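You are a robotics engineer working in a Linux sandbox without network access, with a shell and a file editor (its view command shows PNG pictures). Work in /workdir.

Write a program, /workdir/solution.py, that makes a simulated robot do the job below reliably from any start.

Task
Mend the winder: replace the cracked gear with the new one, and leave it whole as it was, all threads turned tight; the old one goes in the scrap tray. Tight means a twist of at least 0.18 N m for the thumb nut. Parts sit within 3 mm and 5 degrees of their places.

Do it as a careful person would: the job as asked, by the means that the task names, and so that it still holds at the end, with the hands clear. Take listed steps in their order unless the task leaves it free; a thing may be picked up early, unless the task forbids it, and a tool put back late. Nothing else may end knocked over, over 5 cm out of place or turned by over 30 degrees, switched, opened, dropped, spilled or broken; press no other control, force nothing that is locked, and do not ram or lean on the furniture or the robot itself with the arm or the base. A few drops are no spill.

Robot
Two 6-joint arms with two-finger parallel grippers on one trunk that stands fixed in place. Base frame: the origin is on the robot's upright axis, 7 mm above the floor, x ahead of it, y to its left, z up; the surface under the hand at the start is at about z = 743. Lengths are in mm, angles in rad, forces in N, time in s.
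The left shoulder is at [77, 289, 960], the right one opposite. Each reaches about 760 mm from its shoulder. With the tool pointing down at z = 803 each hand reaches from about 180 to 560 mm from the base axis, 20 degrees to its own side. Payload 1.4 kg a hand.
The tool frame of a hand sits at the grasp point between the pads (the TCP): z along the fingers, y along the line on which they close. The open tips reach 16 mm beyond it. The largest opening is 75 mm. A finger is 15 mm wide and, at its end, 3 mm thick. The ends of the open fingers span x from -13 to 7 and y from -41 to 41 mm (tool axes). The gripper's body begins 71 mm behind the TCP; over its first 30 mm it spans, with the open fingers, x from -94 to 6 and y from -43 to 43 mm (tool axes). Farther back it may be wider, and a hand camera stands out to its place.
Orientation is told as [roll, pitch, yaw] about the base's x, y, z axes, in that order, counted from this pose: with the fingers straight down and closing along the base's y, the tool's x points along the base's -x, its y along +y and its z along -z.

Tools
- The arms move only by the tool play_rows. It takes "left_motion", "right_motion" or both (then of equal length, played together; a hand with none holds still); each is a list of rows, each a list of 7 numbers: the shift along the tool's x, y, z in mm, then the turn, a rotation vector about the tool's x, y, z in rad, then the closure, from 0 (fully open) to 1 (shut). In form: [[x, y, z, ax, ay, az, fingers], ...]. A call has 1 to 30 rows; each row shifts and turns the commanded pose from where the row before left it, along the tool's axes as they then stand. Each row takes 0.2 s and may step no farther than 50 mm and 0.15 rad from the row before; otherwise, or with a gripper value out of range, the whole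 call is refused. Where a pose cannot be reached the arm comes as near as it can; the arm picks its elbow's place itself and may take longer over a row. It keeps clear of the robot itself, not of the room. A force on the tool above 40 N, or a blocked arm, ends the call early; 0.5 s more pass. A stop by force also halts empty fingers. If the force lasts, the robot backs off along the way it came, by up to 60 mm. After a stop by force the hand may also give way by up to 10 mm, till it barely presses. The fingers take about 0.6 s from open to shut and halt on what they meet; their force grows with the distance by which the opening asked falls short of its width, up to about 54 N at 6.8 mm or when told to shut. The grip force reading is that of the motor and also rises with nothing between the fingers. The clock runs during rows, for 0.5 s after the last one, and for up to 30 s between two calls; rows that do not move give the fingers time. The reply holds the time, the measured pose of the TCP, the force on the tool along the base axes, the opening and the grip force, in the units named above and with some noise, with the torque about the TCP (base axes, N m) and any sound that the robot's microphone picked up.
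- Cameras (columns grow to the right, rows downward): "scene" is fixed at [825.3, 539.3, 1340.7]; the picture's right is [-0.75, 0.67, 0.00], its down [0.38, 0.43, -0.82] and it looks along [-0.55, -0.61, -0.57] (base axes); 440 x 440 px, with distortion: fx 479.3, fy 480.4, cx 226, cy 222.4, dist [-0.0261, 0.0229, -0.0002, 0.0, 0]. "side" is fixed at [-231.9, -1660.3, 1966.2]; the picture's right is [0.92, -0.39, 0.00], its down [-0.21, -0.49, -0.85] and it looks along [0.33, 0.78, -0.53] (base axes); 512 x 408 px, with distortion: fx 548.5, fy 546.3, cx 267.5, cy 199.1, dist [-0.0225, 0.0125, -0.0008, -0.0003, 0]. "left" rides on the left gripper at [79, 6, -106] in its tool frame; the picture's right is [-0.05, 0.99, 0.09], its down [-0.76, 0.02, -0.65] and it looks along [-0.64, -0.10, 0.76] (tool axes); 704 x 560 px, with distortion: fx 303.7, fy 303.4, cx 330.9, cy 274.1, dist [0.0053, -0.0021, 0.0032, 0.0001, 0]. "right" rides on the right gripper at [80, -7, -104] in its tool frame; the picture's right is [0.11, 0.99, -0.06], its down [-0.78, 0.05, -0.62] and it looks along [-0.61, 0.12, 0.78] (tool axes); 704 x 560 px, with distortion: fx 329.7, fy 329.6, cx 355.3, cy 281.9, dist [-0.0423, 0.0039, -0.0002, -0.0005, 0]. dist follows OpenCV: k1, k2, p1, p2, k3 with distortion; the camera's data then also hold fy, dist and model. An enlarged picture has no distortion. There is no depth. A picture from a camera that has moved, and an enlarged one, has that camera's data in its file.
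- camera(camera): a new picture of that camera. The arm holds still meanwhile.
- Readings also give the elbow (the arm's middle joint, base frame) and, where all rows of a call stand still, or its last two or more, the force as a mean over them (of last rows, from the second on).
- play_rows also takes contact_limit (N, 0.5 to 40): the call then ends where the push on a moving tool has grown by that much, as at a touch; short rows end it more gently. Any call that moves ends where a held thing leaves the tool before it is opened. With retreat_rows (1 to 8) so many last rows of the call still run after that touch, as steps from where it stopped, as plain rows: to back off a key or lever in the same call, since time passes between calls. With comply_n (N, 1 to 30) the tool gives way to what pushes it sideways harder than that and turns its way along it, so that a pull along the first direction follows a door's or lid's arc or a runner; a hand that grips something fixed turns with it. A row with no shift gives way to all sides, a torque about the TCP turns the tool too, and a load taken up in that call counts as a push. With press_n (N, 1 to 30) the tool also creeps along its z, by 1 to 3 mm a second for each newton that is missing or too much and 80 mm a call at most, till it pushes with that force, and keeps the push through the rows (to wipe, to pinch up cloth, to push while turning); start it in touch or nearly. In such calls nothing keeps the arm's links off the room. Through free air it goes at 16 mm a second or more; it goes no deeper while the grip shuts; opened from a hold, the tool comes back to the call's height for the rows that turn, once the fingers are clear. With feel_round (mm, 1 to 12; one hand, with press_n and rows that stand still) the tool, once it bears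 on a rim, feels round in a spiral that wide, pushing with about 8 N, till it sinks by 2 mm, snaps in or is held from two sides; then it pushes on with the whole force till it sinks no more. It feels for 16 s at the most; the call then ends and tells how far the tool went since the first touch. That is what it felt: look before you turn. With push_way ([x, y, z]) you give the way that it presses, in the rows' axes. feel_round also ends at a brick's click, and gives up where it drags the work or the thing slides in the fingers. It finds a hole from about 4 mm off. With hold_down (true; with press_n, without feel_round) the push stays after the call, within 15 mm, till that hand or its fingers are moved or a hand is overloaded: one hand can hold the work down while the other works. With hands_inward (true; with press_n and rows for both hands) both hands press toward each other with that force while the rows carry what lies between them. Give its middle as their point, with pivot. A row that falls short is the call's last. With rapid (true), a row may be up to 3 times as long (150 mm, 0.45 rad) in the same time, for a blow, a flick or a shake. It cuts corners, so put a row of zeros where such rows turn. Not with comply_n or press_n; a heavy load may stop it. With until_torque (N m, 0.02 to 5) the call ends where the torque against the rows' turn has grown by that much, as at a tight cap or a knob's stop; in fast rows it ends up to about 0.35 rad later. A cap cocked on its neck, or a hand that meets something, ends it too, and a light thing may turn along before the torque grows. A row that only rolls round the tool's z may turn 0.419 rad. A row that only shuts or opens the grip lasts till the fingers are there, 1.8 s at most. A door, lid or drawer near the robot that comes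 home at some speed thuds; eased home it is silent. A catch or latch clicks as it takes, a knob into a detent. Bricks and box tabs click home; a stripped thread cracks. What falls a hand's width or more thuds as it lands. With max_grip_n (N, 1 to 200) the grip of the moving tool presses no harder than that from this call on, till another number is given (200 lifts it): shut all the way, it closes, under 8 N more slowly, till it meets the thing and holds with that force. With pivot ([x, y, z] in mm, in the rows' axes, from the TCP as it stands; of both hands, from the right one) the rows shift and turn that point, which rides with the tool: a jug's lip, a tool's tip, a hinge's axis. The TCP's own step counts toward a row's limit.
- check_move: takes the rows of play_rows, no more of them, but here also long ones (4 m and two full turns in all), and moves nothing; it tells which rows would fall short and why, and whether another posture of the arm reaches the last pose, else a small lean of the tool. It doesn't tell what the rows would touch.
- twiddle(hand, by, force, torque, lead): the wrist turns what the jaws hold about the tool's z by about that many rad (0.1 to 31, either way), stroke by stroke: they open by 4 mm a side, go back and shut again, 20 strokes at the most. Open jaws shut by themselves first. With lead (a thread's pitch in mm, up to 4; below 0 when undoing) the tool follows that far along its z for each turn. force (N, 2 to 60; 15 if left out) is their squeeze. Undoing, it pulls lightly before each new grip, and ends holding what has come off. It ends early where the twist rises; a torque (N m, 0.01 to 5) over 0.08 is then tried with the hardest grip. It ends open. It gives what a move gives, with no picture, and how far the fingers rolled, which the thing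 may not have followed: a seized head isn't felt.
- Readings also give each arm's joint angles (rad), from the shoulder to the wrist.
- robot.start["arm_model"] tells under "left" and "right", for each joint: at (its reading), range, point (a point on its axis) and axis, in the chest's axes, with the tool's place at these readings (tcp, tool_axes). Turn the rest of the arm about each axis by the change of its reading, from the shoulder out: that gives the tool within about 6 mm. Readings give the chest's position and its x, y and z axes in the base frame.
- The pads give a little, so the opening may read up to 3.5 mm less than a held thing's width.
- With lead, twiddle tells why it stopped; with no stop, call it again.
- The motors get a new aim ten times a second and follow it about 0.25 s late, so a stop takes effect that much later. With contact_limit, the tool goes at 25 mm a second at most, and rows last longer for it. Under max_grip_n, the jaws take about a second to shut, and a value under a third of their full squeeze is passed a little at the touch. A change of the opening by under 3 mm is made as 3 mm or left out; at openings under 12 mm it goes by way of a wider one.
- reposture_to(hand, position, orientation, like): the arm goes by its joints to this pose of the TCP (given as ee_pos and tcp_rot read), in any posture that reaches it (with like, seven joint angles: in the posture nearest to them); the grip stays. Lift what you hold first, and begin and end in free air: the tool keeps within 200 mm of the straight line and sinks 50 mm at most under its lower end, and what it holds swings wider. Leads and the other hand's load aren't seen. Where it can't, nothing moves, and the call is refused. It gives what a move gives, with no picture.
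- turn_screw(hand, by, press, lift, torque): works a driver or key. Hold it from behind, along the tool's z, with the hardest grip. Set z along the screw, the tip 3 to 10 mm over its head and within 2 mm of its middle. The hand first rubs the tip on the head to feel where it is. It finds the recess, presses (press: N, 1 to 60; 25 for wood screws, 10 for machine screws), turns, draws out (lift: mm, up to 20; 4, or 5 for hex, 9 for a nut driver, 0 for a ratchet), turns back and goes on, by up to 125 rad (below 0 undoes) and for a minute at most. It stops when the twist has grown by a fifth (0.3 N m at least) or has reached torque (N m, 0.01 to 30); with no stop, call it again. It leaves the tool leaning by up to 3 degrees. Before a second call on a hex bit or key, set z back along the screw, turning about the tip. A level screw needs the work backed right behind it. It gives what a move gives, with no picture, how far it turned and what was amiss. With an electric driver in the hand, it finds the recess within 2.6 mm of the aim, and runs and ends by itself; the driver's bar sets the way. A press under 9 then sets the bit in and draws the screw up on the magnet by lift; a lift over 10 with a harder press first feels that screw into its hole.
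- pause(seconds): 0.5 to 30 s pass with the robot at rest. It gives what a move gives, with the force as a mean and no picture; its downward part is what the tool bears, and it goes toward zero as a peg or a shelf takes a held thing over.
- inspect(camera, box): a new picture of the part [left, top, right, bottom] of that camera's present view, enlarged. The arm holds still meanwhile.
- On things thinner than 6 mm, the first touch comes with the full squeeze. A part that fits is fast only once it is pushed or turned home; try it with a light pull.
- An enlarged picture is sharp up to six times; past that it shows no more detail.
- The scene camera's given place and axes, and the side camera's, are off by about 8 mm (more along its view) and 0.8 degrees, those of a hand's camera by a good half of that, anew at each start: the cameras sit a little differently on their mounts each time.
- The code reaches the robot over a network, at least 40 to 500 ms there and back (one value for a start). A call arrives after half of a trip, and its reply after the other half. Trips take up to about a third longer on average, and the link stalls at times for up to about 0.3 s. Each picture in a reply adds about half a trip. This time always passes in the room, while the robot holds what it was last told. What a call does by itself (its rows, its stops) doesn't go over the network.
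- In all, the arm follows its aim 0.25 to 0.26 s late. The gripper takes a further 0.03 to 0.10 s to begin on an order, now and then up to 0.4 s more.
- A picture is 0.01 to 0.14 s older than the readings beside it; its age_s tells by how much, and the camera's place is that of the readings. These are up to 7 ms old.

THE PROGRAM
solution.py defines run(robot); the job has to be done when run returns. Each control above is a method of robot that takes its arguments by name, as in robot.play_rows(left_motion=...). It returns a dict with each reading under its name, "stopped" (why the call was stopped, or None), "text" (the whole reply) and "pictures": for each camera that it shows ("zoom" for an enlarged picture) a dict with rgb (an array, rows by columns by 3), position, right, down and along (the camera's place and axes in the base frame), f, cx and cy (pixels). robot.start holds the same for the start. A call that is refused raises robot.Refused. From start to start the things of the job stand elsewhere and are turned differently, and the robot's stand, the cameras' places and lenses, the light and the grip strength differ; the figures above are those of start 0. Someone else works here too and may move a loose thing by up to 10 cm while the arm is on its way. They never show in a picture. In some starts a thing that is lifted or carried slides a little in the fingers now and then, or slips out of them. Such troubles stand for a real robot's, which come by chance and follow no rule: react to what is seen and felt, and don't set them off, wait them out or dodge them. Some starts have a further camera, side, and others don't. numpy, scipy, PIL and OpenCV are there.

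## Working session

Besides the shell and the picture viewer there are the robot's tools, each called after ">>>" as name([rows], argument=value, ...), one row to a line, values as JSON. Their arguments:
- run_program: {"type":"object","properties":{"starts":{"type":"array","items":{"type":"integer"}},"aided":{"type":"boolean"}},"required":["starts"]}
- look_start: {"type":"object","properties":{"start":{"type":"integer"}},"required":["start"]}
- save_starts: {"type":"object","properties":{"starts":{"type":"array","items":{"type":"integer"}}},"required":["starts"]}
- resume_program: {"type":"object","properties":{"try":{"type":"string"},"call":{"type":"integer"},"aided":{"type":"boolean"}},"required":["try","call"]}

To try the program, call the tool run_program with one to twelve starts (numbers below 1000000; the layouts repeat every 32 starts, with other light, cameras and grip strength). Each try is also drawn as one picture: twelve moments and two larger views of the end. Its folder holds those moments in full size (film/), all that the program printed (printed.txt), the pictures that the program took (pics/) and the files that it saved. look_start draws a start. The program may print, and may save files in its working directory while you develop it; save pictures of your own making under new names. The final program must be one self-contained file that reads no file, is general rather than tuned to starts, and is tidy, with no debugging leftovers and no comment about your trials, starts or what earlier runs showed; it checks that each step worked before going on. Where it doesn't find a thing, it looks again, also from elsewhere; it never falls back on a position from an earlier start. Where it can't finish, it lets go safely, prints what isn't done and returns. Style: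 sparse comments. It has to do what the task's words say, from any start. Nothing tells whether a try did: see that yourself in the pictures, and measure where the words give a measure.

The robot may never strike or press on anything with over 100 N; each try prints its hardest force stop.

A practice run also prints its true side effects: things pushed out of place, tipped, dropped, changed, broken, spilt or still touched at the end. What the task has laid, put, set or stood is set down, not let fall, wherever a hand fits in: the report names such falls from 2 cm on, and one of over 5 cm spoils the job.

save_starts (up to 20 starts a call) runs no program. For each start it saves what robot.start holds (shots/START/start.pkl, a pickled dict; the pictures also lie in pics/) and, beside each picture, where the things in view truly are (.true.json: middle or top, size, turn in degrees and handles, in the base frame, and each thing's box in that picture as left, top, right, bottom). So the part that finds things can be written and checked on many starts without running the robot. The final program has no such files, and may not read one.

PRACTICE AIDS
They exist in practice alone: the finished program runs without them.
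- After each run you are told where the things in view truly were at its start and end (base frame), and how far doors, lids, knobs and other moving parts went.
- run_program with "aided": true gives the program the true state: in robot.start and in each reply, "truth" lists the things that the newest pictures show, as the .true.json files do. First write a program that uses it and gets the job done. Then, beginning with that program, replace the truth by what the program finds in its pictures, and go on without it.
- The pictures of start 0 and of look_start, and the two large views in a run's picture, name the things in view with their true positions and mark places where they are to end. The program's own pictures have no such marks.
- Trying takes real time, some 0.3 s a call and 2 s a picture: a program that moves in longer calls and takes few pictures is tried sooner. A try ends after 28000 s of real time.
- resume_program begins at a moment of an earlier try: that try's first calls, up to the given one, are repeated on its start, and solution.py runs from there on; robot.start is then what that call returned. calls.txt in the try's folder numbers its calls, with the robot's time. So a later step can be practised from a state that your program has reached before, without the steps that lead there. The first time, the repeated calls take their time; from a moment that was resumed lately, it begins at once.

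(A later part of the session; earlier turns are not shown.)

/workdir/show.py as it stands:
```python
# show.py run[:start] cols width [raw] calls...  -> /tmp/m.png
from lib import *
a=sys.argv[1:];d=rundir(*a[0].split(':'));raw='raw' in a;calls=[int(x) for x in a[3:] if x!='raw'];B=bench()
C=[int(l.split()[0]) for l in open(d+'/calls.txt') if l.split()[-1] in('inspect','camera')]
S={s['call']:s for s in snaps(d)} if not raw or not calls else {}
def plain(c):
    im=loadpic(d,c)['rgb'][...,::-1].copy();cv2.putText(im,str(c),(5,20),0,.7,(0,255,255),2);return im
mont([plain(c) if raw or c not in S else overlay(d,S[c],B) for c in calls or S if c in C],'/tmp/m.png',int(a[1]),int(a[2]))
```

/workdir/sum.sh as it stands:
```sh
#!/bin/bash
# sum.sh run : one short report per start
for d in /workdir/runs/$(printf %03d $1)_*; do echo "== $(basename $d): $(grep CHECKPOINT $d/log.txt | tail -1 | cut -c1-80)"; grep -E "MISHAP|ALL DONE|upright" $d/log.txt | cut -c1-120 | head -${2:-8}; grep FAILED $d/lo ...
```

>>> run_program(starts=[204,205,207,256,258,260,261,264,265,268,270,271], aided=true)

```text
start 204: the program ran to its end; ended at 1652 s after 653 calls; force stops 0; side effects: none; picture: runs/032_start204/film.png
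truly, at the start (base frame, mm): wool winder base middle [366.0, 5.0, 795.0], turned -46.0 degrees; large gear middle [347.0, 25.0, 786.0], turned -46.0 degrees; new gear middle [615.0, -103.0, 766.0], turned -36.0 degrees; gear bridge middle [366.0, 5.0, 787.0], turned -46.0 degrees; crank middle [347.0, 24.0, 812.0], turned -46.0 degrees; winding cone middle [404.0, -34.0, 836.0], turned -46.0 degrees; thumb nut middle [295.0, 78.0, 801.0], turned -46.0 degrees; cracked gear middle [406.0, -32.0, 786.0], turned -46.0 degrees; scrap tray top [254.0, 195.0, 754.0], turned -41.0 degrees; scrap tray middle [254.0, 195.0, 764.0], turned -41.0 degrees; leaflet middle [566.0, 157.0, 883.0], turned -46.0 degrees; thread tension dial middle [612.0, 298.0, 1020.0], turned to 41.1 degrees (shut 0.0, open 110.0); bobbin middle [443.0, 383.0, 760.0], turned -46.0 degrees; empty bobbin middle [410.0, 418.0, 760.0], turned -46.0 degrees; empty bobbin middle [377.0, 452.0, 760.0], turned -46.0 degrees; fabric swatch middle [271.0, 461.0, 750.0], its own corners [[181.0, 434.0, 750.0], [247.0, 375.0, 750.0], [358.0, 488.0, 750.0], [293.0, 547.0, 750.0]], 100% lying open
truly, at the end (base frame, mm): wool winder base middle [366.0, 6.0, 795.0], turned -46.0 degrees; large gear middle [347.0, 25.0, 786.0], turned -46.0 degrees; new gear middle [404.0, -34.0, 786.0], turned -47.0 degrees; gear bridge middle [366.0, 5.0, 787.0], turned -46.0 degrees; crank middle [347.0, 24.0, 812.0], turned -46.0 degrees; winding cone middle [404.0, -35.0, 836.0], turned -47.0 degrees; thumb nut middle [295.0, 79.0, 801.0], turned 59.0 degrees; cracked gear middle [256.0, 195.0, 770.0], turned 3.0 degrees; scrap tray top [254.0, 195.0, 754.0], turned -41.0 degrees; fabric swatch middle [271.0,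 461.0, 750.0], its own corners [[181.0, 434.0, 750.0], [247.0, 375.0, 750.0], [358.0, 488.0, 750.0], [293.0, 547.0, 750.0]], 100% lying open; empty bobbin middle [410.0, 418.0, 760.0], turned -46.0 degrees; bobbin tray middle [425.0, 432.0, 756.0], turned -46.0 degrees; bobbin middle [443.0, 383.0, 760.0], turned -46.0 degrees; bobbin middle [440.0, 447.0, 760.0], turned -46.0 degrees; scrap tray middle [254.0, 195.0, 764.0], turned -41.0 degrees; bobbin middle [474.0, 412.0, 760.0], turned -46.0 degrees
truly, parts that move: thread tension dial turns from 0 (shut) to 110 (open) degrees: 41.1 at the start, 41.1 to 41.1 on the way, 41.1 at the end; reverse lever slides from 0 (shut) to 20 (open) mm: -0 at the start, -0 to -0 on the way, -0 at the end; needle position dial turns from 0 (shut) to 48 (open) degrees: 24 at the start, 24 to 24 on the way, 24 at the end; stitch length dial turns from 0 (shut) to 200 (open) degrees: 100 at the start, 100 to 100 on the way, 100 at the end; stitch selector dial turns from 0 (shut) to 180 (open) degrees: 60 at the start, 60 to 60 on the way, 60 at the end

start 205: the program ran to its end; ended at 1552 s after 626 calls; force stops 0; side effects: none; picture: runs/032_start205/film.png
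truly, at the start (base frame, mm): wool winder base middle [383.0, -115.0, 799.0], turned -73.0 degrees; large gear middle [375.0, -89.0, 790.0], turned -73.0 degrees; new gear middle [507.0, -309.0, 770.0], turned -61.0 degrees; gear bridge middle [383.0, -115.0, 790.0], turned -73.0 degrees; crank middle [374.0, -89.0, 815.0], turned -73.0 degrees; winding cone middle [399.0, -167.0, 839.0], turned -73.0 degrees; thumb nut middle [352.0, -18.0, 804.0], turned -73.0 degrees; cracked gear middle [402.0, -166.0, 790.0], turned -73.0 degrees; scrap tray top [275.0, 116.0, 757.0], turned -68.0 degrees; scrap tray middle [275.0, 116.0, 767.0], turned -68.0 degrees; leaflet middle [582.0, -19.0, 886.0], turned -58.0 degrees; thread take-up lever middle [618.0, 140.0, 1025.0], slid to 0.0 (shut 0.0, open 34.0); bobbin middle [510.0, 228.0, 763.0], turned -58.0 degrees; empty bobbin middle [484.0, 268.0, 763.0], turned -58.0 degrees; fabric swatch middle [357.0, 339.0, 754.0], its own corners [[264.0, 332.0, 753.0], [315.0, 260.0, 753.0], [448.0, 348.0, 754.0], [397.0, 419.0, 753.0]], 100% lying open; thread tension dial middle [657.0, 110.0, 1023.0], turned to 41.1 degrees (shut 0.0, open 110.0)
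truly, at the end (base frame, mm): wool winder base middle [382.0, -115.0, 799.0], turned -72.0 degrees; large gear middle [373.0, -89.0, 790.0], turned -71.0 degrees; new gear middle [399.0, -167.0, 790.0], turned -78.0 degrees; gear bridge middle [382.0, -116.0, 790.0], turned -72.0 degrees; crank middle [373.0, -89.0, 815.0], turned -71.0 degrees; winding cone middle [399.0, -168.0, 839.0], turned -78.0 degrees; thumb nut middle [350.0, -18.0, 804.0], turned 27.0 degrees; cracked gear middle [278.0, 118.0, 774.0], turned -23.0 degrees; scrap tray top [275.0, 116.0, 757.0], turned -68.0 degrees; fabric swatch middle [288.0, 449.0, 754.0], its own corners [[195.0, 456.0, 754.0], [235.0, 377.0, 755.0], [379.0, 443.0, 754.0], [340.0, 521.0, 754.0]], 100% lying open; fabric swatch middle [357.0, 339.0, 754.0], its own corners [[264.0, 332.0, 753.0], [315.0, 260.0, 753.0], [448.0, 348.0, 754.0], [397.0, 419.0, 753.0]], 100% lying open; empty bobbin middle [459.0, 309.0, 763.0], turned -58.0 degrees; tailor chalk middle [421.0, 506.0, 757.0], turned 22.0 degrees; tailor chalk middle [325.0, 571.0, 757.0], turned -83.0 degrees; bobbin middle [494.0, 332.0, 763.0], turned -58.0 degrees; thimble middle [498.0, 441.0, 764.0], turned -64.0 degrees
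truly, parts that move: thread take-up lever slides from 0 (shut) to 34 (open) mm: 0 at the start, 0 to 0 on the way, 0 at the end; thread tension dial turns from 0 (shut) to 110 (open) degrees: 41.1 at the start, 41.1 to 41.1 on the way, 41.1 at the end; stitch selector dial turns from 0 (shut) to 180 (open) degrees: 60 at the start, 60 to 60 on the way, 60 at the end; needle position dial turns from 0 (shut) to 48 (open) degrees: 24 at the start, 24 to 24 on the way, 24 at the end; stitch width dial turns from 0 (shut) to 88 (open) degrees: 0 at the start, 0 to 0 on the way, 0 at the end

start 207: the program ran to its end; ended at 1230 s after 577 calls; force stops 0; side effects: none; picture: runs/032_start207/film.png
truly, at the start (base frame, mm): wool winder base middle [469.0, -36.0, 790.0], turned -79.0 degrees; large gear middle [464.0, -10.0, 781.0], turned -79.0 degrees; new gear middle [585.0, -205.0, 761.0], turned -101.0 degrees; gear bridge middle [469.0, -36.0, 782.0], turned -79.0 degrees; crank middle [463.0, -10.0, 807.0], turned -79.0 degrees; winding cone middle [479.0, -90.0, 831.0], turned -79.0 degrees; thumb nut middle [449.0, 64.0, 796.0], turned -79.0 degrees; cracked gear middle [483.0, -89.0, 781.0], turned -79.0 degrees; scrap tray top [558.0, 287.0, 749.0], turned -77.0 degrees; scrap tray middle [558.0, 287.0, 759.0], turned -77.0 degrees; leaflet middle [701.0, 11.0, 877.0], turned -83.0 degrees
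truly, at the end (base frame, mm): wool winder base middle [469.0, -35.0, 790.0], turned -79.0 degrees; large gear middle [464.0, -9.0, 781.0], turned -79.0 degrees; new gear middle [479.0, -90.0, 781.0], turned -79.0 degrees; gear bridge middle [469.0, -36.0, 782.0], turned -79.0 degrees; crank middle [464.0, -9.0, 807.0], turned -78.0 degrees; winding cone middle [480.0, -90.0, 831.0], turned -79.0 degrees; thumb nut middle [450.0, 65.0, 796.0], turned 75.0 degrees; cracked gear middle [564.0, 289.0, 765.0], turned -32.0 degrees; scrap tray top [558.0, 287.0, 749.0], turned -77.0 degrees; scrap tray middle [558.0, 287.0, 759.0], turned -77.0 degrees; fabric swatch middle [647.0, 431.0, 745.0], its own corners [[558.0, 463.0, 745.0], [575.0, 376.0, 745.0], [733.0, 400.0, 745.0], [716.0, 487.0, 745.0]], 100% lying open; fabric swatch middle [630.0, 559.0, 746.0], its own corners [[548.0, 605.0, 746.0], [551.0, 517.0, 747.0], [710.0, 516.0, 745.0], [707.0, 603.0, 745.0]], 100% lying open; felt pen middle [663.0, -317.0, 751.0], turned 48.0 degrees
truly, parts that move: thread take-up lever slides from 0 (shut) to 34 (open) mm: 0 at the start, 0 to 0 on the way, 0 at the end; stitch selector dial turns from 0 (shut) to 180 (open) degrees: 60 at the start, 60 to 60 on the way, 60 at the end; stitch length dial turns from 0 (shut) to 200 (open) degrees: 100 at the start, 100 to 100 on the way, 100 at the end; reverse lever slides from 0 (shut) to 20 (open) mm: -0 at the start, -0 to -0 on the way, -0 at the end; sewing pedal turns from 0 (shut) to 12 (open) degrees: -0 at the start, -0 to -0 on the way, -0 at the end; bobbin cover slides from 0 (shut) to 32 (open) mm: 0 at the start, 0 to 0 on the way, 0 at the end; stitch width dial turns from 0 (shut) to 88 (open) degrees: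 0 at the start, 0 to 0 on the way, 0 at the end; power switch slides from 0 (shut) to 9 (open) mm: -0 at the start, -0 to -0 on the way, -0 at the end

start 256: the program ran to its end; ended at 1284 s after 557 calls; force stops 0; side effects: none; picture: runs/032_start256/film.png
truly, at the start (base frame, mm): wool winder base middle [425.0, -14.0, 789.0], turned -75.0 degrees; large gear middle [418.0, 13.0, 780.0], turned -75.0 degrees; new gear middle [520.0, -218.0, 760.0], turned -104.0 degrees; gear bridge middle [425.0, -14.0, 781.0], turned -75.0 degrees; crank middle [418.0, 12.0, 806.0], turned -75.0 degrees; winding cone middle [439.0, -67.0, 830.0], turned -75.0 degrees; thumb nut middle [399.0, 85.0, 795.0], turned -75.0 degrees; cracked gear middle [442.0, -66.0, 780.0], turned -75.0 degrees; scrap tray top [442.0, 270.0, 748.0], turned -85.0 degrees; scrap tray middle [442.0, 270.0, 758.0], turned -85.0 degrees; leaflet middle [659.0, 37.0, 877.0], turned -79.0 degrees; pen cap middle [578.0, -317.0, 751.0], turned -46.0 degrees
truly, at the end (base frame, mm): wool winder base middle [424.0, -13.0, 789.0], turned -75.0 degrees; large gear middle [418.0, 14.0, 780.0], turned -75.0 degrees; new gear middle [439.0, -66.0, 780.0], turned -75.0 degrees; gear bridge middle [424.0, -12.0, 781.0], turned -76.0 degrees; crank middle [417.0, 14.0, 806.0], turned -75.0 degrees; winding cone middle [439.0, -66.0, 830.0], turned -75.0 degrees; thumb nut middle [399.0, 86.0, 795.0], turned 39.0 degrees; cracked gear middle [442.0, 272.0, 764.0], turned -40.0 degrees; scrap tray top [442.0, 270.0, 748.0], turned -85.0 degrees; scrap tray middle [442.0, 270.0, 758.0], turned -85.0 degrees; pen cap middle [578.0, -317.0, 751.0], turned -46.0 degrees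; fabric swatch middle [576.0, 452.0, 744.0], its own corners [[486.0, 479.0, 744.0], [509.0, 393.0, 744.0], [664.0, 428.0, 744.0], [641.0, 513.0, 744.0]], 100% lying open; fabric swatch middle [550.0, 579.0, 745.0], its own corners [[465.0, 619.0, 745.0], [475.0, 531.0, 746.0], [633.0, 541.0, 745.0], [624.0, 628.0, 745.0]], 100% lying open; felt pen middle [622.0, -275.0, 750.0], turned -46.0 degrees; empty bobbin middle [660.0, 388.0, 754.0], turned -79.0 degrees; empty bobbin middle [669.0, 341.0, 754.0], turned -79.0 degrees
truly, parts that move: stitch selector dial turns from 0 (shut) to 180 (open) degrees: 60 at the start, 60 to 60 on the way, 60 at the end; stitch length dial turns from 0 (shut) to 200 (open) degrees: 100 at the start, 100 to 100 on the way, 100 at the end; needle position dial turns from 0 (shut) to 48 (open) degrees: 24 at the start, 24 to 24 on the way, 24 at the end; sewing pedal turns from 0 (shut) to 12 (open) degrees: -0 at the start, -0 to -0 on the way, -0 at the end; thread tension dial turns from 0 (shut) to 110 (open) degrees: 41.1 at the start, 41.1 to 41.1 on the way, 41.1 at the end; stitch width dial turns from 0 (shut) to 88 (open) degrees: 0 at the start, 0 to 0 on the way, 0 at the end

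start 258: the program ran to its end; ended at 1554 s after 697 calls; force stops 0; side effects: none; picture: runs/032_start258/film.png
truly, at the start (base frame, mm): wool winder base middle [476.0, -54.0, 786.0], turned -84.0 degrees; large gear middle [473.0, -27.0, 777.0], turned -84.0 degrees; new gear middle [521.0, -261.0, 757.0], turned -74.0 degrees; gear bridge middle [476.0, -54.0, 777.0], turned -84.0 degrees; crank middle [473.0, -27.0, 802.0], turned -84.0 degrees; winding cone middle [482.0, -109.0, 826.0], turned -84.0 degrees; thumb nut middle [466.0, 47.0, 791.0], turned -84.0 degrees; cracked gear middle [485.0, -108.0, 777.0], turned -84.0 degrees; scrap tray top [516.0, 230.0, 744.0], turned -90.0 degrees; scrap tray middle [516.0, 230.0, 754.0], turned -90.0 degrees
truly, at the end (base frame, mm): wool winder base middle [476.0, -54.0, 786.0], turned -84.0 degrees; large gear middle [474.0, -27.0, 777.0], turned -84.0 degrees; new gear middle [482.0, -108.0, 777.0], turned -84.0 degrees; gear bridge middle [476.0, -53.0, 777.0], turned -84.0 degrees; crank middle [474.0, -27.0, 802.0], turned -84.0 degrees; winding cone middle [482.0, -108.0, 826.0], turned -83.0 degrees; thumb nut middle [466.0, 48.0, 791.0], turned 81.0 degrees; cracked gear middle [517.0, 230.0, 761.0], turned -45.0 degrees; scrap tray top [516.0, 230.0, 744.0], turned -90.0 degrees; scrap tray middle [516.0, 230.0, 754.0], turned -90.0 degrees; felt pen middle [645.0, -428.0, 746.0], turned 7.0 degrees; pen cap middle [653.0, -489.0, 747.0], turned 7.0 degrees
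truly, parts that move: stitch length dial turns from 0 (shut) to 200 (open) degrees: 100 at the start, 100 to 100 on the way, 100 at the end; stitch width dial turns from 0 (shut) to 88 (open) degrees: 0 at the start, 0 to 0 on the way, 0 at the end; needle position dial turns from 0 (shut) to 48 (open) degrees: 24 at the start, 24 to 24 on the way, 24 at the end; bobbin cover slides from 0 (shut) to 32 (open) mm: 0 at the start, 0 to 0 on the way, 0 at the end; thread take-up lever slides from 0 (shut) to 34 (open) mm: 0 at the start, 0 to 0 on the way, 0 at the end; thread tension dial turns from 0 (shut) to 110 (open) degrees: 41.1 at the start, 41.1 to 41.1 on the way, 41.1 at the end; sewing pedal turns from 0 (shut) to 12 (open) degrees: -0 at the start, -0 to -0 on the way, -0 at the end; power switch slides from 0 (shut) to 9 (open) mm: -0 at the start, -0 to -0 on the way, -0 at the end

start 260: the program ran to its end; ended at 1704 s after 731 calls; force stops 0; side effects: none; picture: runs/032_start260/film.png
truly, at the start (base frame, mm): wool winder base middle [446.0, -27.0, 796.0], turned -45.0 degrees; large gear middle [427.0, -8.0, 787.0], turned -45.0 degrees; new gear middle [687.0, -202.0, 767.0], turned -46.0 degrees; gear bridge middle [446.0, -27.0, 787.0], turned -45.0 degrees; crank middle [426.0, -8.0, 812.0], turned -45.0 degrees; winding cone middle [484.0, -66.0, 836.0], turned -45.0 degrees; thumb nut middle [374.0, 45.0, 801.0], turned -45.0 degrees; cracked gear middle [487.0, -64.0, 787.0], turned -45.0 degrees; scrap tray top [316.0, 164.0, 754.0], turned -41.0 degrees; scrap tray middle [316.0, 164.0, 764.0], turned -41.0 degrees; fabric swatch middle [352.0, 380.0, 751.0], its own corners [[262.0, 353.0, 751.0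], [328.0, 294.0, 751.0], [439.0, 407.0, 751.0], [373.0, 467.0, 751.0]], 100% lying open; empty bobbin middle [491.0, 337.0, 760.0], turned -46.0 degrees; bobbin middle [524.0, 303.0, 760.0], turned -46.0 degrees; empty bobbin middle [457.0, 372.0, 760.0], turned -46.0 degrees; leaflet middle [647.0, 78.0, 883.0], turned -46.0 degrees; bobbin tray middle [506.0, 352.0, 756.0], turned -46.0 degrees
truly, at the end (base frame, mm): wool winder base middle [446.0, -28.0, 796.0], turned -45.0 degrees; large gear middle [427.0, -8.0, 787.0], turned -45.0 degrees; new gear middle [485.0, -67.0, 787.0], turned -45.0 degrees; gear bridge middle [446.0, -28.0, 787.0], turned -45.0 degrees; crank middle [427.0, -8.0, 813.0], turned -45.0 degrees; winding cone middle [485.0, -66.0, 836.0], turned -45.0 degrees; thumb nut middle [374.0, 44.0, 801.0], turned -21.0 degrees; cracked gear middle [319.0, 164.0, 771.0], turned -41.0 degrees; scrap tray top [316.0, 164.0, 754.0], turned -41.0 degrees; fabric swatch middle [352.0, 380.0, 751.0], its own corners [[262.0, 353.0, 751.0], [328.0, 294.0, 751.0], [439.0, 407.0, 751.0], [373.0, 467.0, 751.0]], 100% lying open; fabric swatch middle [261.0, 472.0, 752.0], its own corners [[168.0, 460.0, 751.0], [224.0, 391.0, 753.0], [351.0, 486.0, 751.0], [297.0, 554.0, 751.0]], 100% lying open; empty bobbin middle [457.0, 372.0, 760.0], turned -46.0 degrees; tailor chalk middle [361.0, 562.0, 754.0], turned 13.0 degrees; bobbin middle [487.0, 402.0, 760.0], turned -46.0 degrees; empty bobbin middle [491.0, 337.0, 760.0], turned -46.0 degrees; scrap tray middle [316.0, 164.0, 764.0], turned -41.0 degrees
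truly, parts that move: bobbin cover slides from 0 (shut) to 32 (open) mm: 0 at the start, 0 to 0 on the way, 0 at the end; needle bar slides from 0 (shut) to 26 (open) mm: 0 at the start, 0 to 0 on the way, 0 at the end

start 261: the program ran to its end; ended at 1340 s after 584 calls; force stops 0; side effects: none; picture: runs/032_start261/film.png
truly, at the start (base frame, mm): wool winder base middle [451.0, -74.0, 804.0], turned -104.0 degrees; large gear middle [458.0, -48.0, 795.0], turned -104.0 degrees; new gear middle [463.0, -320.0, 775.0], turned -73.0 degrees; gear bridge middle [451.0, -74.0, 796.0], turned -104.0 degrees; crank middle [457.0, -48.0, 821.0], turned -104.0 degrees; winding cone middle [437.0, -127.0, 845.0], turned -104.0 degrees; thumb nut middle [476.0, 25.0, 810.0], turned -104.0 degrees; cracked gear middle [440.0, -128.0, 795.0], turned -104.0 degrees; scrap tray top [473.0, 261.0, 763.0], turned -75.0 degrees; scrap tray middle [473.0, 261.0, 773.0], turned -75.0 degrees; leaflet middle [664.0, -101.0, 891.0], turned -94.0 degrees
truly, at the end (base frame, mm): wool winder base middle [450.0, -73.0, 804.0], turned -104.0 degrees; large gear middle [457.0, -47.0, 795.0], turned -104.0 degrees; new gear middle [437.0, -126.0, 795.0], turned -107.0 degrees; gear bridge middle [449.0, -73.0, 796.0], turned -104.0 degrees; crank middle [456.0, -47.0, 821.0], turned -104.0 degrees; winding cone middle [437.0, -126.0, 845.0], turned -109.0 degrees; thumb nut middle [475.0, 26.0, 810.0], turned 56.0 degrees; cracked gear middle [474.0, 261.0, 779.0], turned -75.0 degrees; scrap tray top [473.0, 261.0, 763.0], turned -75.0 degrees; scrap tray middle [473.0, 261.0, 773.0], turned -75.0 degrees; pen cap middle [577.0, -452.0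, 766.0], turned -51.0 degrees; felt pen middle [624.0, -414.0, 765.0], turned -51.0 degrees
truly, parts that move: bobbin cover slides from 0 (shut) to 32 (open) mm: 0 at the start, 0 to 0 on the way, 0 at the end; thread tension dial turns from 0 (shut) to 110 (open) degrees: 41.1 at the start, 41.1 to 41.1 on the way, 41.1 at the end; stitch selector dial turns from 0 (shut) to 180 (open) degrees: 60 at the start, 60 to 60 on the way, 60 at the end; stitch length dial turns from 0 (shut) to 200 (open) degrees: 100 at the start, 100 to 100 on the way, 100 at the end; reverse lever slides from 0 (shut) to 20 (open) mm: -0 at the start, -0 to -0 on the way, -0 at the end; needle position dial turns from 0 (shut) to 48 (open) degrees: 24 at the start, 24 to 24 on the way, 24 at the end; accessory drawer slides from 0 (shut) to 95 (open) mm: 0 at the start, 0 to 0 on the way, 0 at the end; sewing pedal turns from 0 (shut) to 12 (open) degrees: -0 at the start, -0 to -0 on the way, -0 at the end

start 264: the program ran to its end; ended at 1225 s after 580 calls; force stops 0; side effects: none; picture: runs/032_start264/film.png
truly, at the start (base frame, mm): wool winder base middle [461.0, 3.0, 789.0], turned -99.0 degrees; large gear middle [465.0, 30.0, 780.0], turned -99.0 degrees; new gear middle [455.0, -267.0, 760.0], turned -69.0 degrees; gear bridge middle [461.0, 3.0, 781.0], turned -99.0 degrees; crank middle [465.0, 30.0, 806.0], turned -99.0 degrees; winding cone middle [453.0, -51.0, 830.0], turned -99.0 degrees; thumb nut middle [476.0, 104.0, 795.0], turned -99.0 degrees; cracked gear middle [456.0, -51.0, 780.0], turned -99.0 degrees; scrap tray top [510.0, 274.0, 748.0], turned -66.0 degrees; scrap tray middle [510.0, 274.0, 758.0], turned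 -66.0 degrees
truly, at the end (base frame, mm): wool winder base middle [462.0, 4.0, 789.0], turned -99.0 degrees; large gear middle [466.0, 30.0, 780.0], turned -98.0 degrees; new gear middle [453.0, -50.0, 780.0], turned -102.0 degrees; gear bridge middle [462.0, 4.0, 781.0], turned -99.0 degrees; crank middle [466.0, 30.0, 806.0], turned -98.0 degrees; winding cone middle [454.0, -50.0, 830.0], turned -104.0 degrees; thumb nut middle [477.0, 105.0, 795.0], turned 23.0 degrees; cracked gear middle [510.0, 273.0, 764.0], turned -66.0 degrees; scrap tray top [510.0, 274.0, 748.0], turned -66.0 degrees; scrap tray middle [510.0, 274.0, 758.0], turned -66.0 degrees; pen cap middle [574.0, -414.0, 751.0], turned -32.0 degrees; felt pen middle [607.0, -362.0, 750.0], turned -32.0 degrees
truly, parts that move: stitch length dial turns from 0 (shut) to 200 (open) degrees: 100 at the start, 100 to 100 on the way, 100 at the end; stitch selector dial turns from 0 (shut) to 180 (open) degrees: 60 at the start, 60 to 60 on the way, 60 at the end; reverse lever slides from 0 (shut) to 20 (open) mm: -0 at the start, -0 to -0 on the way, -0 at the end; bobbin cover slides from 0 (shut) to 32 (open) mm: 0 at the start, 0 to 0 on the way, 0 at the end; sewing pedal turns from 0 (shut) to 12 (open) degrees: -0 at the start, -0 to -0 on the way, -0 at the end; thread tension dial turns from 0 (shut) to 110 (open) degrees: 41.1 at the start, 41.1 to 41.1 on the way, 41.1 at the end; needle position dial turns from 0 (shut) to 48 (open) degrees: 24 at the start, 24 to 24 on the way, 24 at the end

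start 265: the program ran to its end; ended at 1594 s after 705 calls; force stops 0; side effects: none; picture: runs/032_start265/film.png
truly, at the start (base frame, mm): wool winder base middle [465.0, 7.0, 791.0], turned -97.0 degrees; large gear middle [468.0, 34.0, 782.0], turned -97.0 degrees; new gear middle [486.0, -252.0, 762.0], turned -55.0 degrees; gear bridge middle [465.0, 7.0, 783.0], turned -97.0 degrees; crank middle [468.0, 34.0, 808.0], turned -97.0 degrees; winding cone middle [459.0, -48.0, 832.0], turned -97.0 degrees; thumb nut middle [477.0, 108.0, 797.0], turned -97.0 degrees; cracked gear middle [462.0, -48.0, 782.0], turned -97.0 degrees; scrap tray top [528.0, 228.0, 750.0], turned -85.0 degrees; scrap tray middle [528.0, 228.0, 760.0], turned -85.0 degrees; leaflet middle [678.0, -76.0, 878.0], turned -91.0 degrees
truly, at the end (base frame, mm): wool winder base middle [465.0, 7.0, 791.0], turned -97.0 degrees; large gear middle [469.0, 34.0, 782.0], turned -98.0 degrees; new gear middle [459.0, -47.0, 782.0], turned -99.0 degrees; gear bridge middle [466.0, 7.0, 783.0], turned -97.0 degrees; crank middle [469.0, 34.0, 808.0], turned -98.0 degrees; winding cone middle [458.0, -47.0, 832.0], turned -103.0 degrees; thumb nut middle [477.0, 109.0, 797.0], turned 15.0 degrees; cracked gear middle [529.0, 228.0, 766.0], turned -40.0 degrees; scrap tray top [528.0, 228.0, 750.0], turned -85.0 degrees; scrap tray middle [528.0, 228.0, 760.0], turned -85.0 degrees; pen cap middle [574.0, -482.0, 753.0], turned -18.0 degrees; felt pen middle [592.0, -423.0, 752.0], turned -18.0 degrees; fabric swatch middle [686.0, 347.0, 746.0], its own corners [[604.0, 392.0, 746.0], [608.0, 304.0, 746.0], [767.0, 304.0, 746.0], [763.0, 392.0, 746.0]],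 100% lying open
truly, parts that move: needle position dial turns from 0 (shut) to 48 (open) degrees: 24 at the start, 24 to 24 on the way, 24 at the end; stitch width dial turns from 0 (shut) to 88 (open) degrees: 0 at the start, 0 to 0 on the way, 0 at the end; thread tension dial turns from 0 (shut) to 110 (open) degrees: 41.1 at the start, 41.1 to 41.1 on the way, 41.1 at the end; power switch slides from 0 (shut) to 9 (open) mm: -0 at the start, -0 to -0 on the way, -0 at the end; sewing pedal turns from 0 (shut) to 12 (open) degrees: -0 at the start, -0 to -0 on the way, -0 at the end

start 268: the program ran to its end; ended at 1465 s after 665 calls; force stops 0; side effects: none; picture: runs/032_start268/film.png
truly, at the start (base frame, mm): wool winder base middle [366.0, 5.0, 789.0], turned -46.0 degrees; large gear middle [347.0, 25.0, 780.0], turned -46.0 degrees; new gear middle [615.0, -103.0, 760.0], turned -36.0 degrees; gear bridge middle [366.0, 5.0, 780.0], turned -46.0 degrees; crank middle [347.0, 24.0, 805.0], turned -46.0 degrees; winding cone middle [404.0, -34.0, 829.0], turned -46.0 degrees; thumb nut middle [295.0, 78.0, 794.0], turned -46.0 degrees; cracked gear middle [406.0, -32.0, 780.0], turned -46.0 degrees; scrap tray top [254.0, 195.0, 747.0], turned -41.0 degrees; scrap tray middle [254.0, 195.0, 757.0], turned -41.0 degrees; leaflet middle [566.0, 157.0, 876.0], turned -46.0 degrees; thread take-up lever middle [568.0, 320.0, 1015.0], slid to 0.0 (shut 0.0, open 34.0); thread tension dial middle [612.0, 298.0, 1013.0], turned to 41.1 degrees (shut 0.0, open 110.0); bobbin middle [443.0, 383.0, 753.0], turned -46.0 degrees; needle position dial middle [673.0, 236.0, 1013.0], turned to 24.0 degrees (shut 0.0, open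 48.0); empty bobbin middle [410.0, 418.0, 753.0], turned -46.0 degrees
truly, at the end (base frame, mm): wool winder base middle [366.0, 6.0, 789.0], turned -46.0 degrees; large gear middle [348.0, 26.0, 780.0], turned -46.0 degrees; new gear middle [404.0, -33.0, 780.0], turned -46.0 degrees; gear bridge middle [367.0, 7.0, 780.0], turned -46.0 degrees; crank middle [347.0, 25.0, 805.0], turned -46.0 degrees; winding cone middle [405.0, -33.0, 829.0], turned -46.0 degrees; thumb nut middle [296.0, 80.0, 794.0], turned 45.0 degrees; cracked gear middle [255.0, 195.0, 764.0], turned 3.0 degrees; scrap tray top [254.0, 195.0, 747.0], turned -41.0 degrees; fabric swatch middle [271.0, 461.0, 744.0], its own corners [[181.0, 434.0, 743.0], [247.0, 375.0, 743.0], [358.0, 488.0, 744.0], [293.0, 547.0, 743.0]], 100% lying open; empty bobbin middle [377.0, 452.0, 753.0], turned -46.0 degrees; empty bobbin middle [410.0, 418.0, 753.0], turned -46.0 degrees; bobbin middle [406.0, 482.0, 753.0], turned -46.0 degrees; bobbin tray middle [425.0, 432.0, 749.0], turned -46.0 degrees; bobbin middle [443.0, 383.0, 753.0], turned -46.0 degrees; bobbin middle [440.0, 447.0, 753.0], turned -46.0 degrees
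truly, parts that move: thread take-up lever slides from 0 (shut) to 34 (open) mm: 0 at the start, 0 to 0 on the way, 0 at the end; thread tension dial turns from 0 (shut) to 110 (open) degrees: 41.1 at the start, 41.1 to 41.1 on the way, 41.1 at the end; needle position dial turns from 0 (shut) to 48 (open) degrees: 24 at the start, 24 to 24 on the way, 24 at the end; stitch length dial turns from 0 (shut) to 200 (open) degrees: 100 at the start, 100 to 100 on the way, 100 at the end; stitch width dial turns from 0 (shut) to 88 (open) degrees: 0 at the start, 0 to 0 on the way, 0 at the end

start 270: the program ran to its end; ended at 1280 s after 595 calls; force stops 0; side effects: none; picture: runs/032_start270/film.png
truly, at the start (base frame, mm): wool winder base middle [473.0, -7.0, 798.0], turned -92.0 degrees; large gear middle [474.0, 20.0, 789.0], turned -92.0 degrees; new gear middle [539.0, -211.0, 769.0], turned -59.0 degrees; gear bridge middle [473.0, -7.0, 789.0], turned -92.0 degrees; crank middle [473.0, 20.0, 814.0], turned -92.0 degrees; winding cone middle [471.0, -62.0, 838.0], turned -92.0 degrees; thumb nut middle [476.0, 95.0, 803.0], turned -92.0 degrees; cracked gear middle [475.0, -62.0, 789.0], turned -92.0 degrees; scrap tray top [487.0, 280.0, 756.0], turned -86.0 degrees; scrap tray middle [487.0, 280.0, 766.0], turned -86.0 degrees
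truly, at the end (base frame, mm): wool winder base middle [473.0, -7.0, 798.0], turned -92.0 degrees; large gear middle [474.0, 20.0, 789.0], turned -92.0 degrees; new gear middle [471.0, -62.0, 789.0], turned -92.0 degrees; gear bridge middle [473.0, -7.0, 789.0], turned -92.0 degrees; crank middle [474.0, 20.0, 814.0], turned -92.0 degrees; winding cone middle [471.0, -62.0, 838.0], turned -92.0 degrees; thumb nut middle [476.0, 95.0, 803.0], turned 30.0 degrees; cracked gear middle [485.0, 283.0, 773.0], turned -41.0 degrees; scrap tray top [487.0, 280.0, 756.0], turned -86.0 degrees; scrap tray middle [487.0, 280.0, 766.0], turned -86.0 degrees; felt pen middle [652.0, -328.0, 758.0], turned 13.0 degrees; pen cap middle [666.0, -387.0, 759.0], turned 13.0 degrees
truly, parts that move: thread take-up lever slides from 0 (shut) to 34 (open) mm: 0 at the start, 0 to 0 on the way, 0 at the end; bobbin cover slides from 0 (shut) to 32 (open) mm: 0 at the start, 0 to 0 on the way, 0 at the end; stitch length dial turns from 0 (shut) to 200 (open) degrees: 100 at the start, 100 to 100 on the way, 100 at the end; needle position dial turns from 0 (shut) to 48 (open) degrees: 24 at the start, 24 to 24 on the way, 24 at the end; stitch width dial turns from 0 (shut) to 88 (open) degrees: 0 at the start, 0 to 0 on the way, 0 at the end; sewing pedal turns from 0 (shut) to 12 (open) degrees: -0 at the start, -0 to -0 on the way, -0 at the end; thread tension dial turns from 0 (shut) to 110 (open) degrees: 41.1 at the start, 41.1 to 41.1 on the way, 41.1 at the end

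start 271: the program ran to its end; ended at 1266 s after 597 calls; force stops 0; side effects: none; picture: runs/032_start271/film.png
truly, at the start (base frame, mm): wool winder base middle [469.0, -36.0, 805.0], turned -79.0 degrees; large gear middle [464.0, -10.0, 796.0], turned -79.0 degrees; new gear middle [585.0, -205.0, 776.0], turned -101.0 degrees; gear bridge middle [469.0, -36.0, 797.0], turned -79.0 degrees; crank middle [463.0, -10.0, 822.0], turned -79.0 degrees; winding cone middle [479.0, -90.0, 846.0], turned -79.0 degrees; thumb nut middle [449.0, 64.0, 811.0], turned -79.0 degrees; cracked gear middle [483.0, -89.0, 796.0], turned -79.0 degrees; scrap tray top [558.0, 287.0, 764.0], turned -77.0 degrees; scrap tray middle [558.0, 287.0, 774.0], turned -77.0 degrees
truly, at the end (base frame, mm): wool winder base middle [469.0, -35.0, 805.0], turned -79.0 degrees; large gear middle [463.0, -9.0, 796.0], turned -78.0 degrees; new gear middle [479.0, -89.0, 796.0], turned -80.0 degrees; gear bridge middle [468.0, -36.0, 797.0], turned -79.0 degrees; crank middle [463.0, -9.0, 822.0], turned -78.0 degrees; winding cone middle [480.0, -89.0, 846.0], turned -80.0 degrees; thumb nut middle [449.0, 65.0, 811.0], turned 77.0 degrees; cracked gear middle [560.0, 288.0, 780.0], turned -32.0 degrees; scrap tray top [558.0, 287.0, 764.0], turned -77.0 degrees; scrap tray middle [558.0, 287.0, 774.0], turned -77.0 degrees; fabric swatch middle [647.0, 431.0, 760.0], its own corners [[558.0, 463.0, 760.0], [575.0, 376.0, 760.0], [733.0, 400.0, 760.0], [716.0, 487.0, 760.0]], 100% lying open; fabric swatch middle [630.0, 559.0, 761.0], its own corners [[548.0, 605.0, 761.0], [551.0, 517.0, 762.0], [710.0, 516.0, 760.0], [707.0, 603.0, 760.0]], 100%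 lying open; felt pen middle [663.0, -317.0, 766.0], turned 48.0 degrees
truly, parts that move: reverse lever slides from 0 (shut) to 20 (open) mm: -0 at the start, -0 to -0 on the way, -0 at the end; stitch selector dial turns from 0 (shut) to 180 (open) degrees: 60 at the start, 60 to 60 on the way, 60 at the end; stitch length dial turns from 0 (shut) to 200 (open) degrees: 100 at the start, 100 to 100 on the way, 100 at the end; needle position dial turns from 0 (shut) to 48 (open) degrees: 24 at the start, 24 to 24 on the way, 24 at the end; sewing pedal turns from 0 (shut) to 12 (open) degrees: -0 at the start, -0 to -0 on the way, -0 at the end; thread take-up lever slides from 0 (shut) to 34 (open) mm: 0 at the start, 0 to 0 on the way, 0 at the end; thread tension dial turns from 0 (shut) to 110 (open) degrees: 41.1 at the start, 41.1 to 41.1 on the way, 41.1 at the end; stitch width dial turns from 0 (shut) to 88 (open) degrees: 0 at the start, 0 to 0 on the way, 0 at the end
```

```bash
cd /workdir; ./sum.sh 32 6 | cut -c1-110; for d in runs/032*; do grep -v LEARN $d/log.txt | grep -B4 "FITTED cone" | grep LOOK | head -1 | sed -E 's/W [0-9.]+ \[[^]]*\]//; s/M [0-9.]+ \[[^]]*\]//' | cut -c1-120; done
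```

```text
== 032_start204: [653] CHECKPOINT take the hands clear 2121 1651.7
[267] MISHAP the cone isn't where it was
[653] ALL DONE
== 032_start205: [626] CHECKPOINT take the hands clear 2007 1551.8
[382] MISHAP the thumb nut doesn't take the thread
[626] ALL DONE
== 032_start207: [577] CHECKPOINT take the hands clear 1682 1229.5
[577] ALL DONE
== 032_start256: [557] CHECKPOINT take the hands clear 1733 1284.0
[557] ALL DONE
== 032_start258: [697] CHECKPOINT take the hands clear 2055 1553.5
[279] MISHAP the new gear isn't seen
[348] MISHAP the bridge slipped from the fingers
[697] ALL DONE
== 032_start260: [731] CHECKPOINT take the hands clear 2227 1704.0
[483] MISHAP the thumb nut slid in the fingers
[499] MISHAP the thumb nut doesn't take the thread
[731] ALL DONE
== 032_start261: [584] CHECKPOINT take the hands clear 1814 1339.5
[584] ALL DONE
== 032_start264: [580] CHECKPOINT take the hands clear 1660 1224.8
[580] ALL DONE
== 032_start265: [705] CHECKPOINT take the hands clear 2098 1593.9
[327] MISHAP the bridge slipped from the fingers
[355] MISHAP the bridge slipped from the fingers
[363] upright 0.8968888325345531 (np.float64(0.17999999999999794), np.float64(0.2500000000000002))
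[705] ALL DONE
== 032_start268: [665] CHECKPOINT take the hands clear 1950 1464.8
[573] MISHAP the fingers missed the crank
[665] ALL DONE
== 032_start270: [595] CHECKPOINT take the hands clear 1697 1280.1
[595] ALL DONE
== 032_start271: [597] CHECKPOINT take the hands clear 1745 1266.3
[58] MISHAP the cone slid in the fingers
[597] ALL DONE
[639] LOOK right cone True   [55.4 -0.2 41.7] y179.7 t0.1 TRUE [56 -1 42] y-1 t0
[611] LOOK left cone True   [56.1 0.6 41.7] y-1.7 t0.3 TRUE [55 0 42] y-6 t0
[561] LOOK right cone True   [55.3 0.3 41.6] y0.1 t0.3 TRUE [56 -1 42] y0 t0
[545] LOOK right cone True   [55.4 0.7 41.5] y0.2 t0.3 TRUE [55 1 42] y0 t0
[681] LOOK right cone True   [55.2 0. 41.5] y0.6 t0.0 TRUE [54 0 42] y1 t0
[714] LOOK right cone True   [54.4 0.7 41.1] y0.2 t0.2 TRUE [54 0 42] y0 t0
[572] LOOK right cone True   [54.8 0.1 41.7] y1.2 t0.2 TRUE [55 0 42] y-5 t0
[567] LOOK right cone True   [54.4 0.6 41.4] y-0.3 t0.2 TRUE [55 1 42] y-6 t0
[691] LOOK right cone True   [54.4 -0.4 41.5] y-0.5 t0.2 TRUE [54 0 42] y-6 t0
[651] LOOK right cone True   [55.3 0.9 41.8] y-0.1 t0.1 TRUE [55 1 42] y0 t0
[581] LOOK right cone True   [54.8 -0.2 41.7] y-0.8 t0.1 TRUE [55 0 42] y0 t0
[581] LOOK right cone True   [55.1 0.8 41.8] y-1.5 t0.1 TRUE [55 0 42] y-1 t0
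```

```bash
cd /workdir && for d in runs/032*; do grep TWIST $d/log.txt | python3 -c "
import sys,re
o=[]
for l in sys.stdin:
    v=[float(x) for x in re.findall(r'\[([^]]*)\]',l)[1].split()]; o.append('%d:%.2f'%(len(v),sum(v[-3:])/3))
print('$d'[-3:],*o)"; done; for s in 205 261 265; do grep -v LEARN runs/032_start$s/log.txt | grep -E "LOOK.*(cone|new gear)" | sed -E 's/W [0-9.]+ \[[^]]*\]//; s/M [0-9.]+ \[[^]]*\]//; s/LOOK (left|right) //; s/True +\[[^]]*\]//; s/TRUE \[[^]]*\]//; s/ t[0-9.]+//g; s/new gear/g/; s/cone/c/' | tr '\n' ' ' | tr -s ' '; echo; done
```

```text
204 9:0.07 19:0.41
205 9:0.05 18:0.41
207 9:0.07 15:0.42
256 9:0.08 17:0.42
258 9:0.09 16:0.43
260 9:0.05 13:0.43
261 9:0.08 16:0.42
264 9:0.09 20:0.44
265 9:0.07 16:0.44
268 9:0.06 14:0.41
270 9:0.05 14:0.40
271 9:0.07 15:0.42
[48] g y11.9 y12 [51] c y0.3 y0 [54] c y0.2 y0 [57] c y-1.9 y1 [59] c y44.7 y47 [62] c y43.9 y48 [66] c y47.4 y48 [72] g y11.9 y12 [219] g y12.1 y12 [251] g y12.1 y12 [254] c y47.6 y48 [280] g y12.1 y12 [288] g y11.9 y12 [291] g y12.1 y12 [294] g y12.0 y12 [297] g y11.3 y12 [300] g y0.0 y0 [303] g y-0.5 y0 [306] g y-0.2 y0 [309] g y0.0 y0 [311] g y-0.0 y0 [315] g y-0.0 y0 [360] c y48.2 y48 [580] c y47.1 y47 [583] c y47.3 y47 [586] c y47.3 y47 [589] c y48.5 y47 [592] c y49.3 y47 [594] c y4.1 y-3 [597] c y2.1 y-7 [600] c y-1.8 y-9 [603] c y-1.2 y-7 [606] c y-2.1 y-6 [609] c y0.7 y-6 [611] c y-1.7 y-6 [615] c y-3.6 y-6 [625] c y-6.3 y-6 
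[49] g y31.7 y31 [51] c y-0.7 y0 [54] c y-0.8 y0 [57] c y-0.9 y0 [60] c y-4.2 y0 [62] c y-24.0 y-18 [65] c y-22.4 y-17 [69] c y-16.7 y-17 [74] c y-16.4 y-17 [209] g y31.6 y31 [211] c y-16.2 y-17 [237] c y-16.4 y-17 [261] g y31.4 y31 [265] c y-16.4 y-17 [268] g y31.4 y31 [271] g y31.4 y31 [274] g y31.4 y31 [277] g y0.7 y1 [280] g y0.9 y1 [283] g y0.8 y1 [286] g y0.8 y1 [289] g y0.9 y1 [291] g y0.9 y1 [295] g y0.9 y1 [300] c y-16.5 y-17 [500] c y-16.5 y-17 [541] c y-16.8 y-17 [544] c y-17.0 y-17 [547] c y-12.3 y-17 [550] c y-12.8 y-17 [553] c y-12.1 y-17 [555] c y1.9 y-3 [558] c y0.9 y-5 [561] c y0.7 y-5 [564] c y1.0 y-5 [567] c y1.4 y-5 [570] c y0.3 y-5 [572] c y1.2 y-5 [576] c y-5.5 y-5 [583] c y-5.2 y-5 
[46] g y41.5 y42 [49] c y-0.6 y0 [52] c y-1.0 y0 [55] c y-0.9 y0 [58] c y1.6 y0 [60] c y-50.6 y-54 [63] c y-50.9 y-56 [67] c y-56.3 y-56 [216] g y41.5 y42 [219] c y-56.4 y-56 [272] g y41.6 y42 [275] c y-51.6 y-56 [278] g y41.6 y42 [281] g y41.7 y42 [284] g y41.6 y42 [287] g y41.9 y42 [290] g y-0.1 y0 [293] g y-0.3 y0 [296] g y-0.0 y0 [299] g y-0.3 y0 [302] g y0.0 y0 [305] g y0.1 y0 [307] g y0.1 y0 [311] g y0.1 y0 [317] c y-52.0 y-56 [341] c y-56.0 y-56 [368] c y-56.0 y-56 [396] c y-56.4 y-56 [654] c y-56.3 y-56 [657] c y-56.0 y-56 [660] c y-54.9 y-56 [663] c y-52.2 y-56 [666] c y-51.7 y-56 [669] c y-50.9 y-56 [672] c y-50.3 y-56 [674] c y-0.9 y-6 [677] c y-0.8 y-6 [680] c y-0.9 y-6 [683] c y-0.7 y-6 [686] c y-0.9 y-6 [689] c y-0.5 y-6 [691] c y-0.5 y-6 [695] c y-6.3 y-6 [704] c y-5.6 y-6 
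```

```bash
cd /workdir && ./py show.py 32:265 3 500 657 663 669 677 695 275
```

```text
(no output)
```

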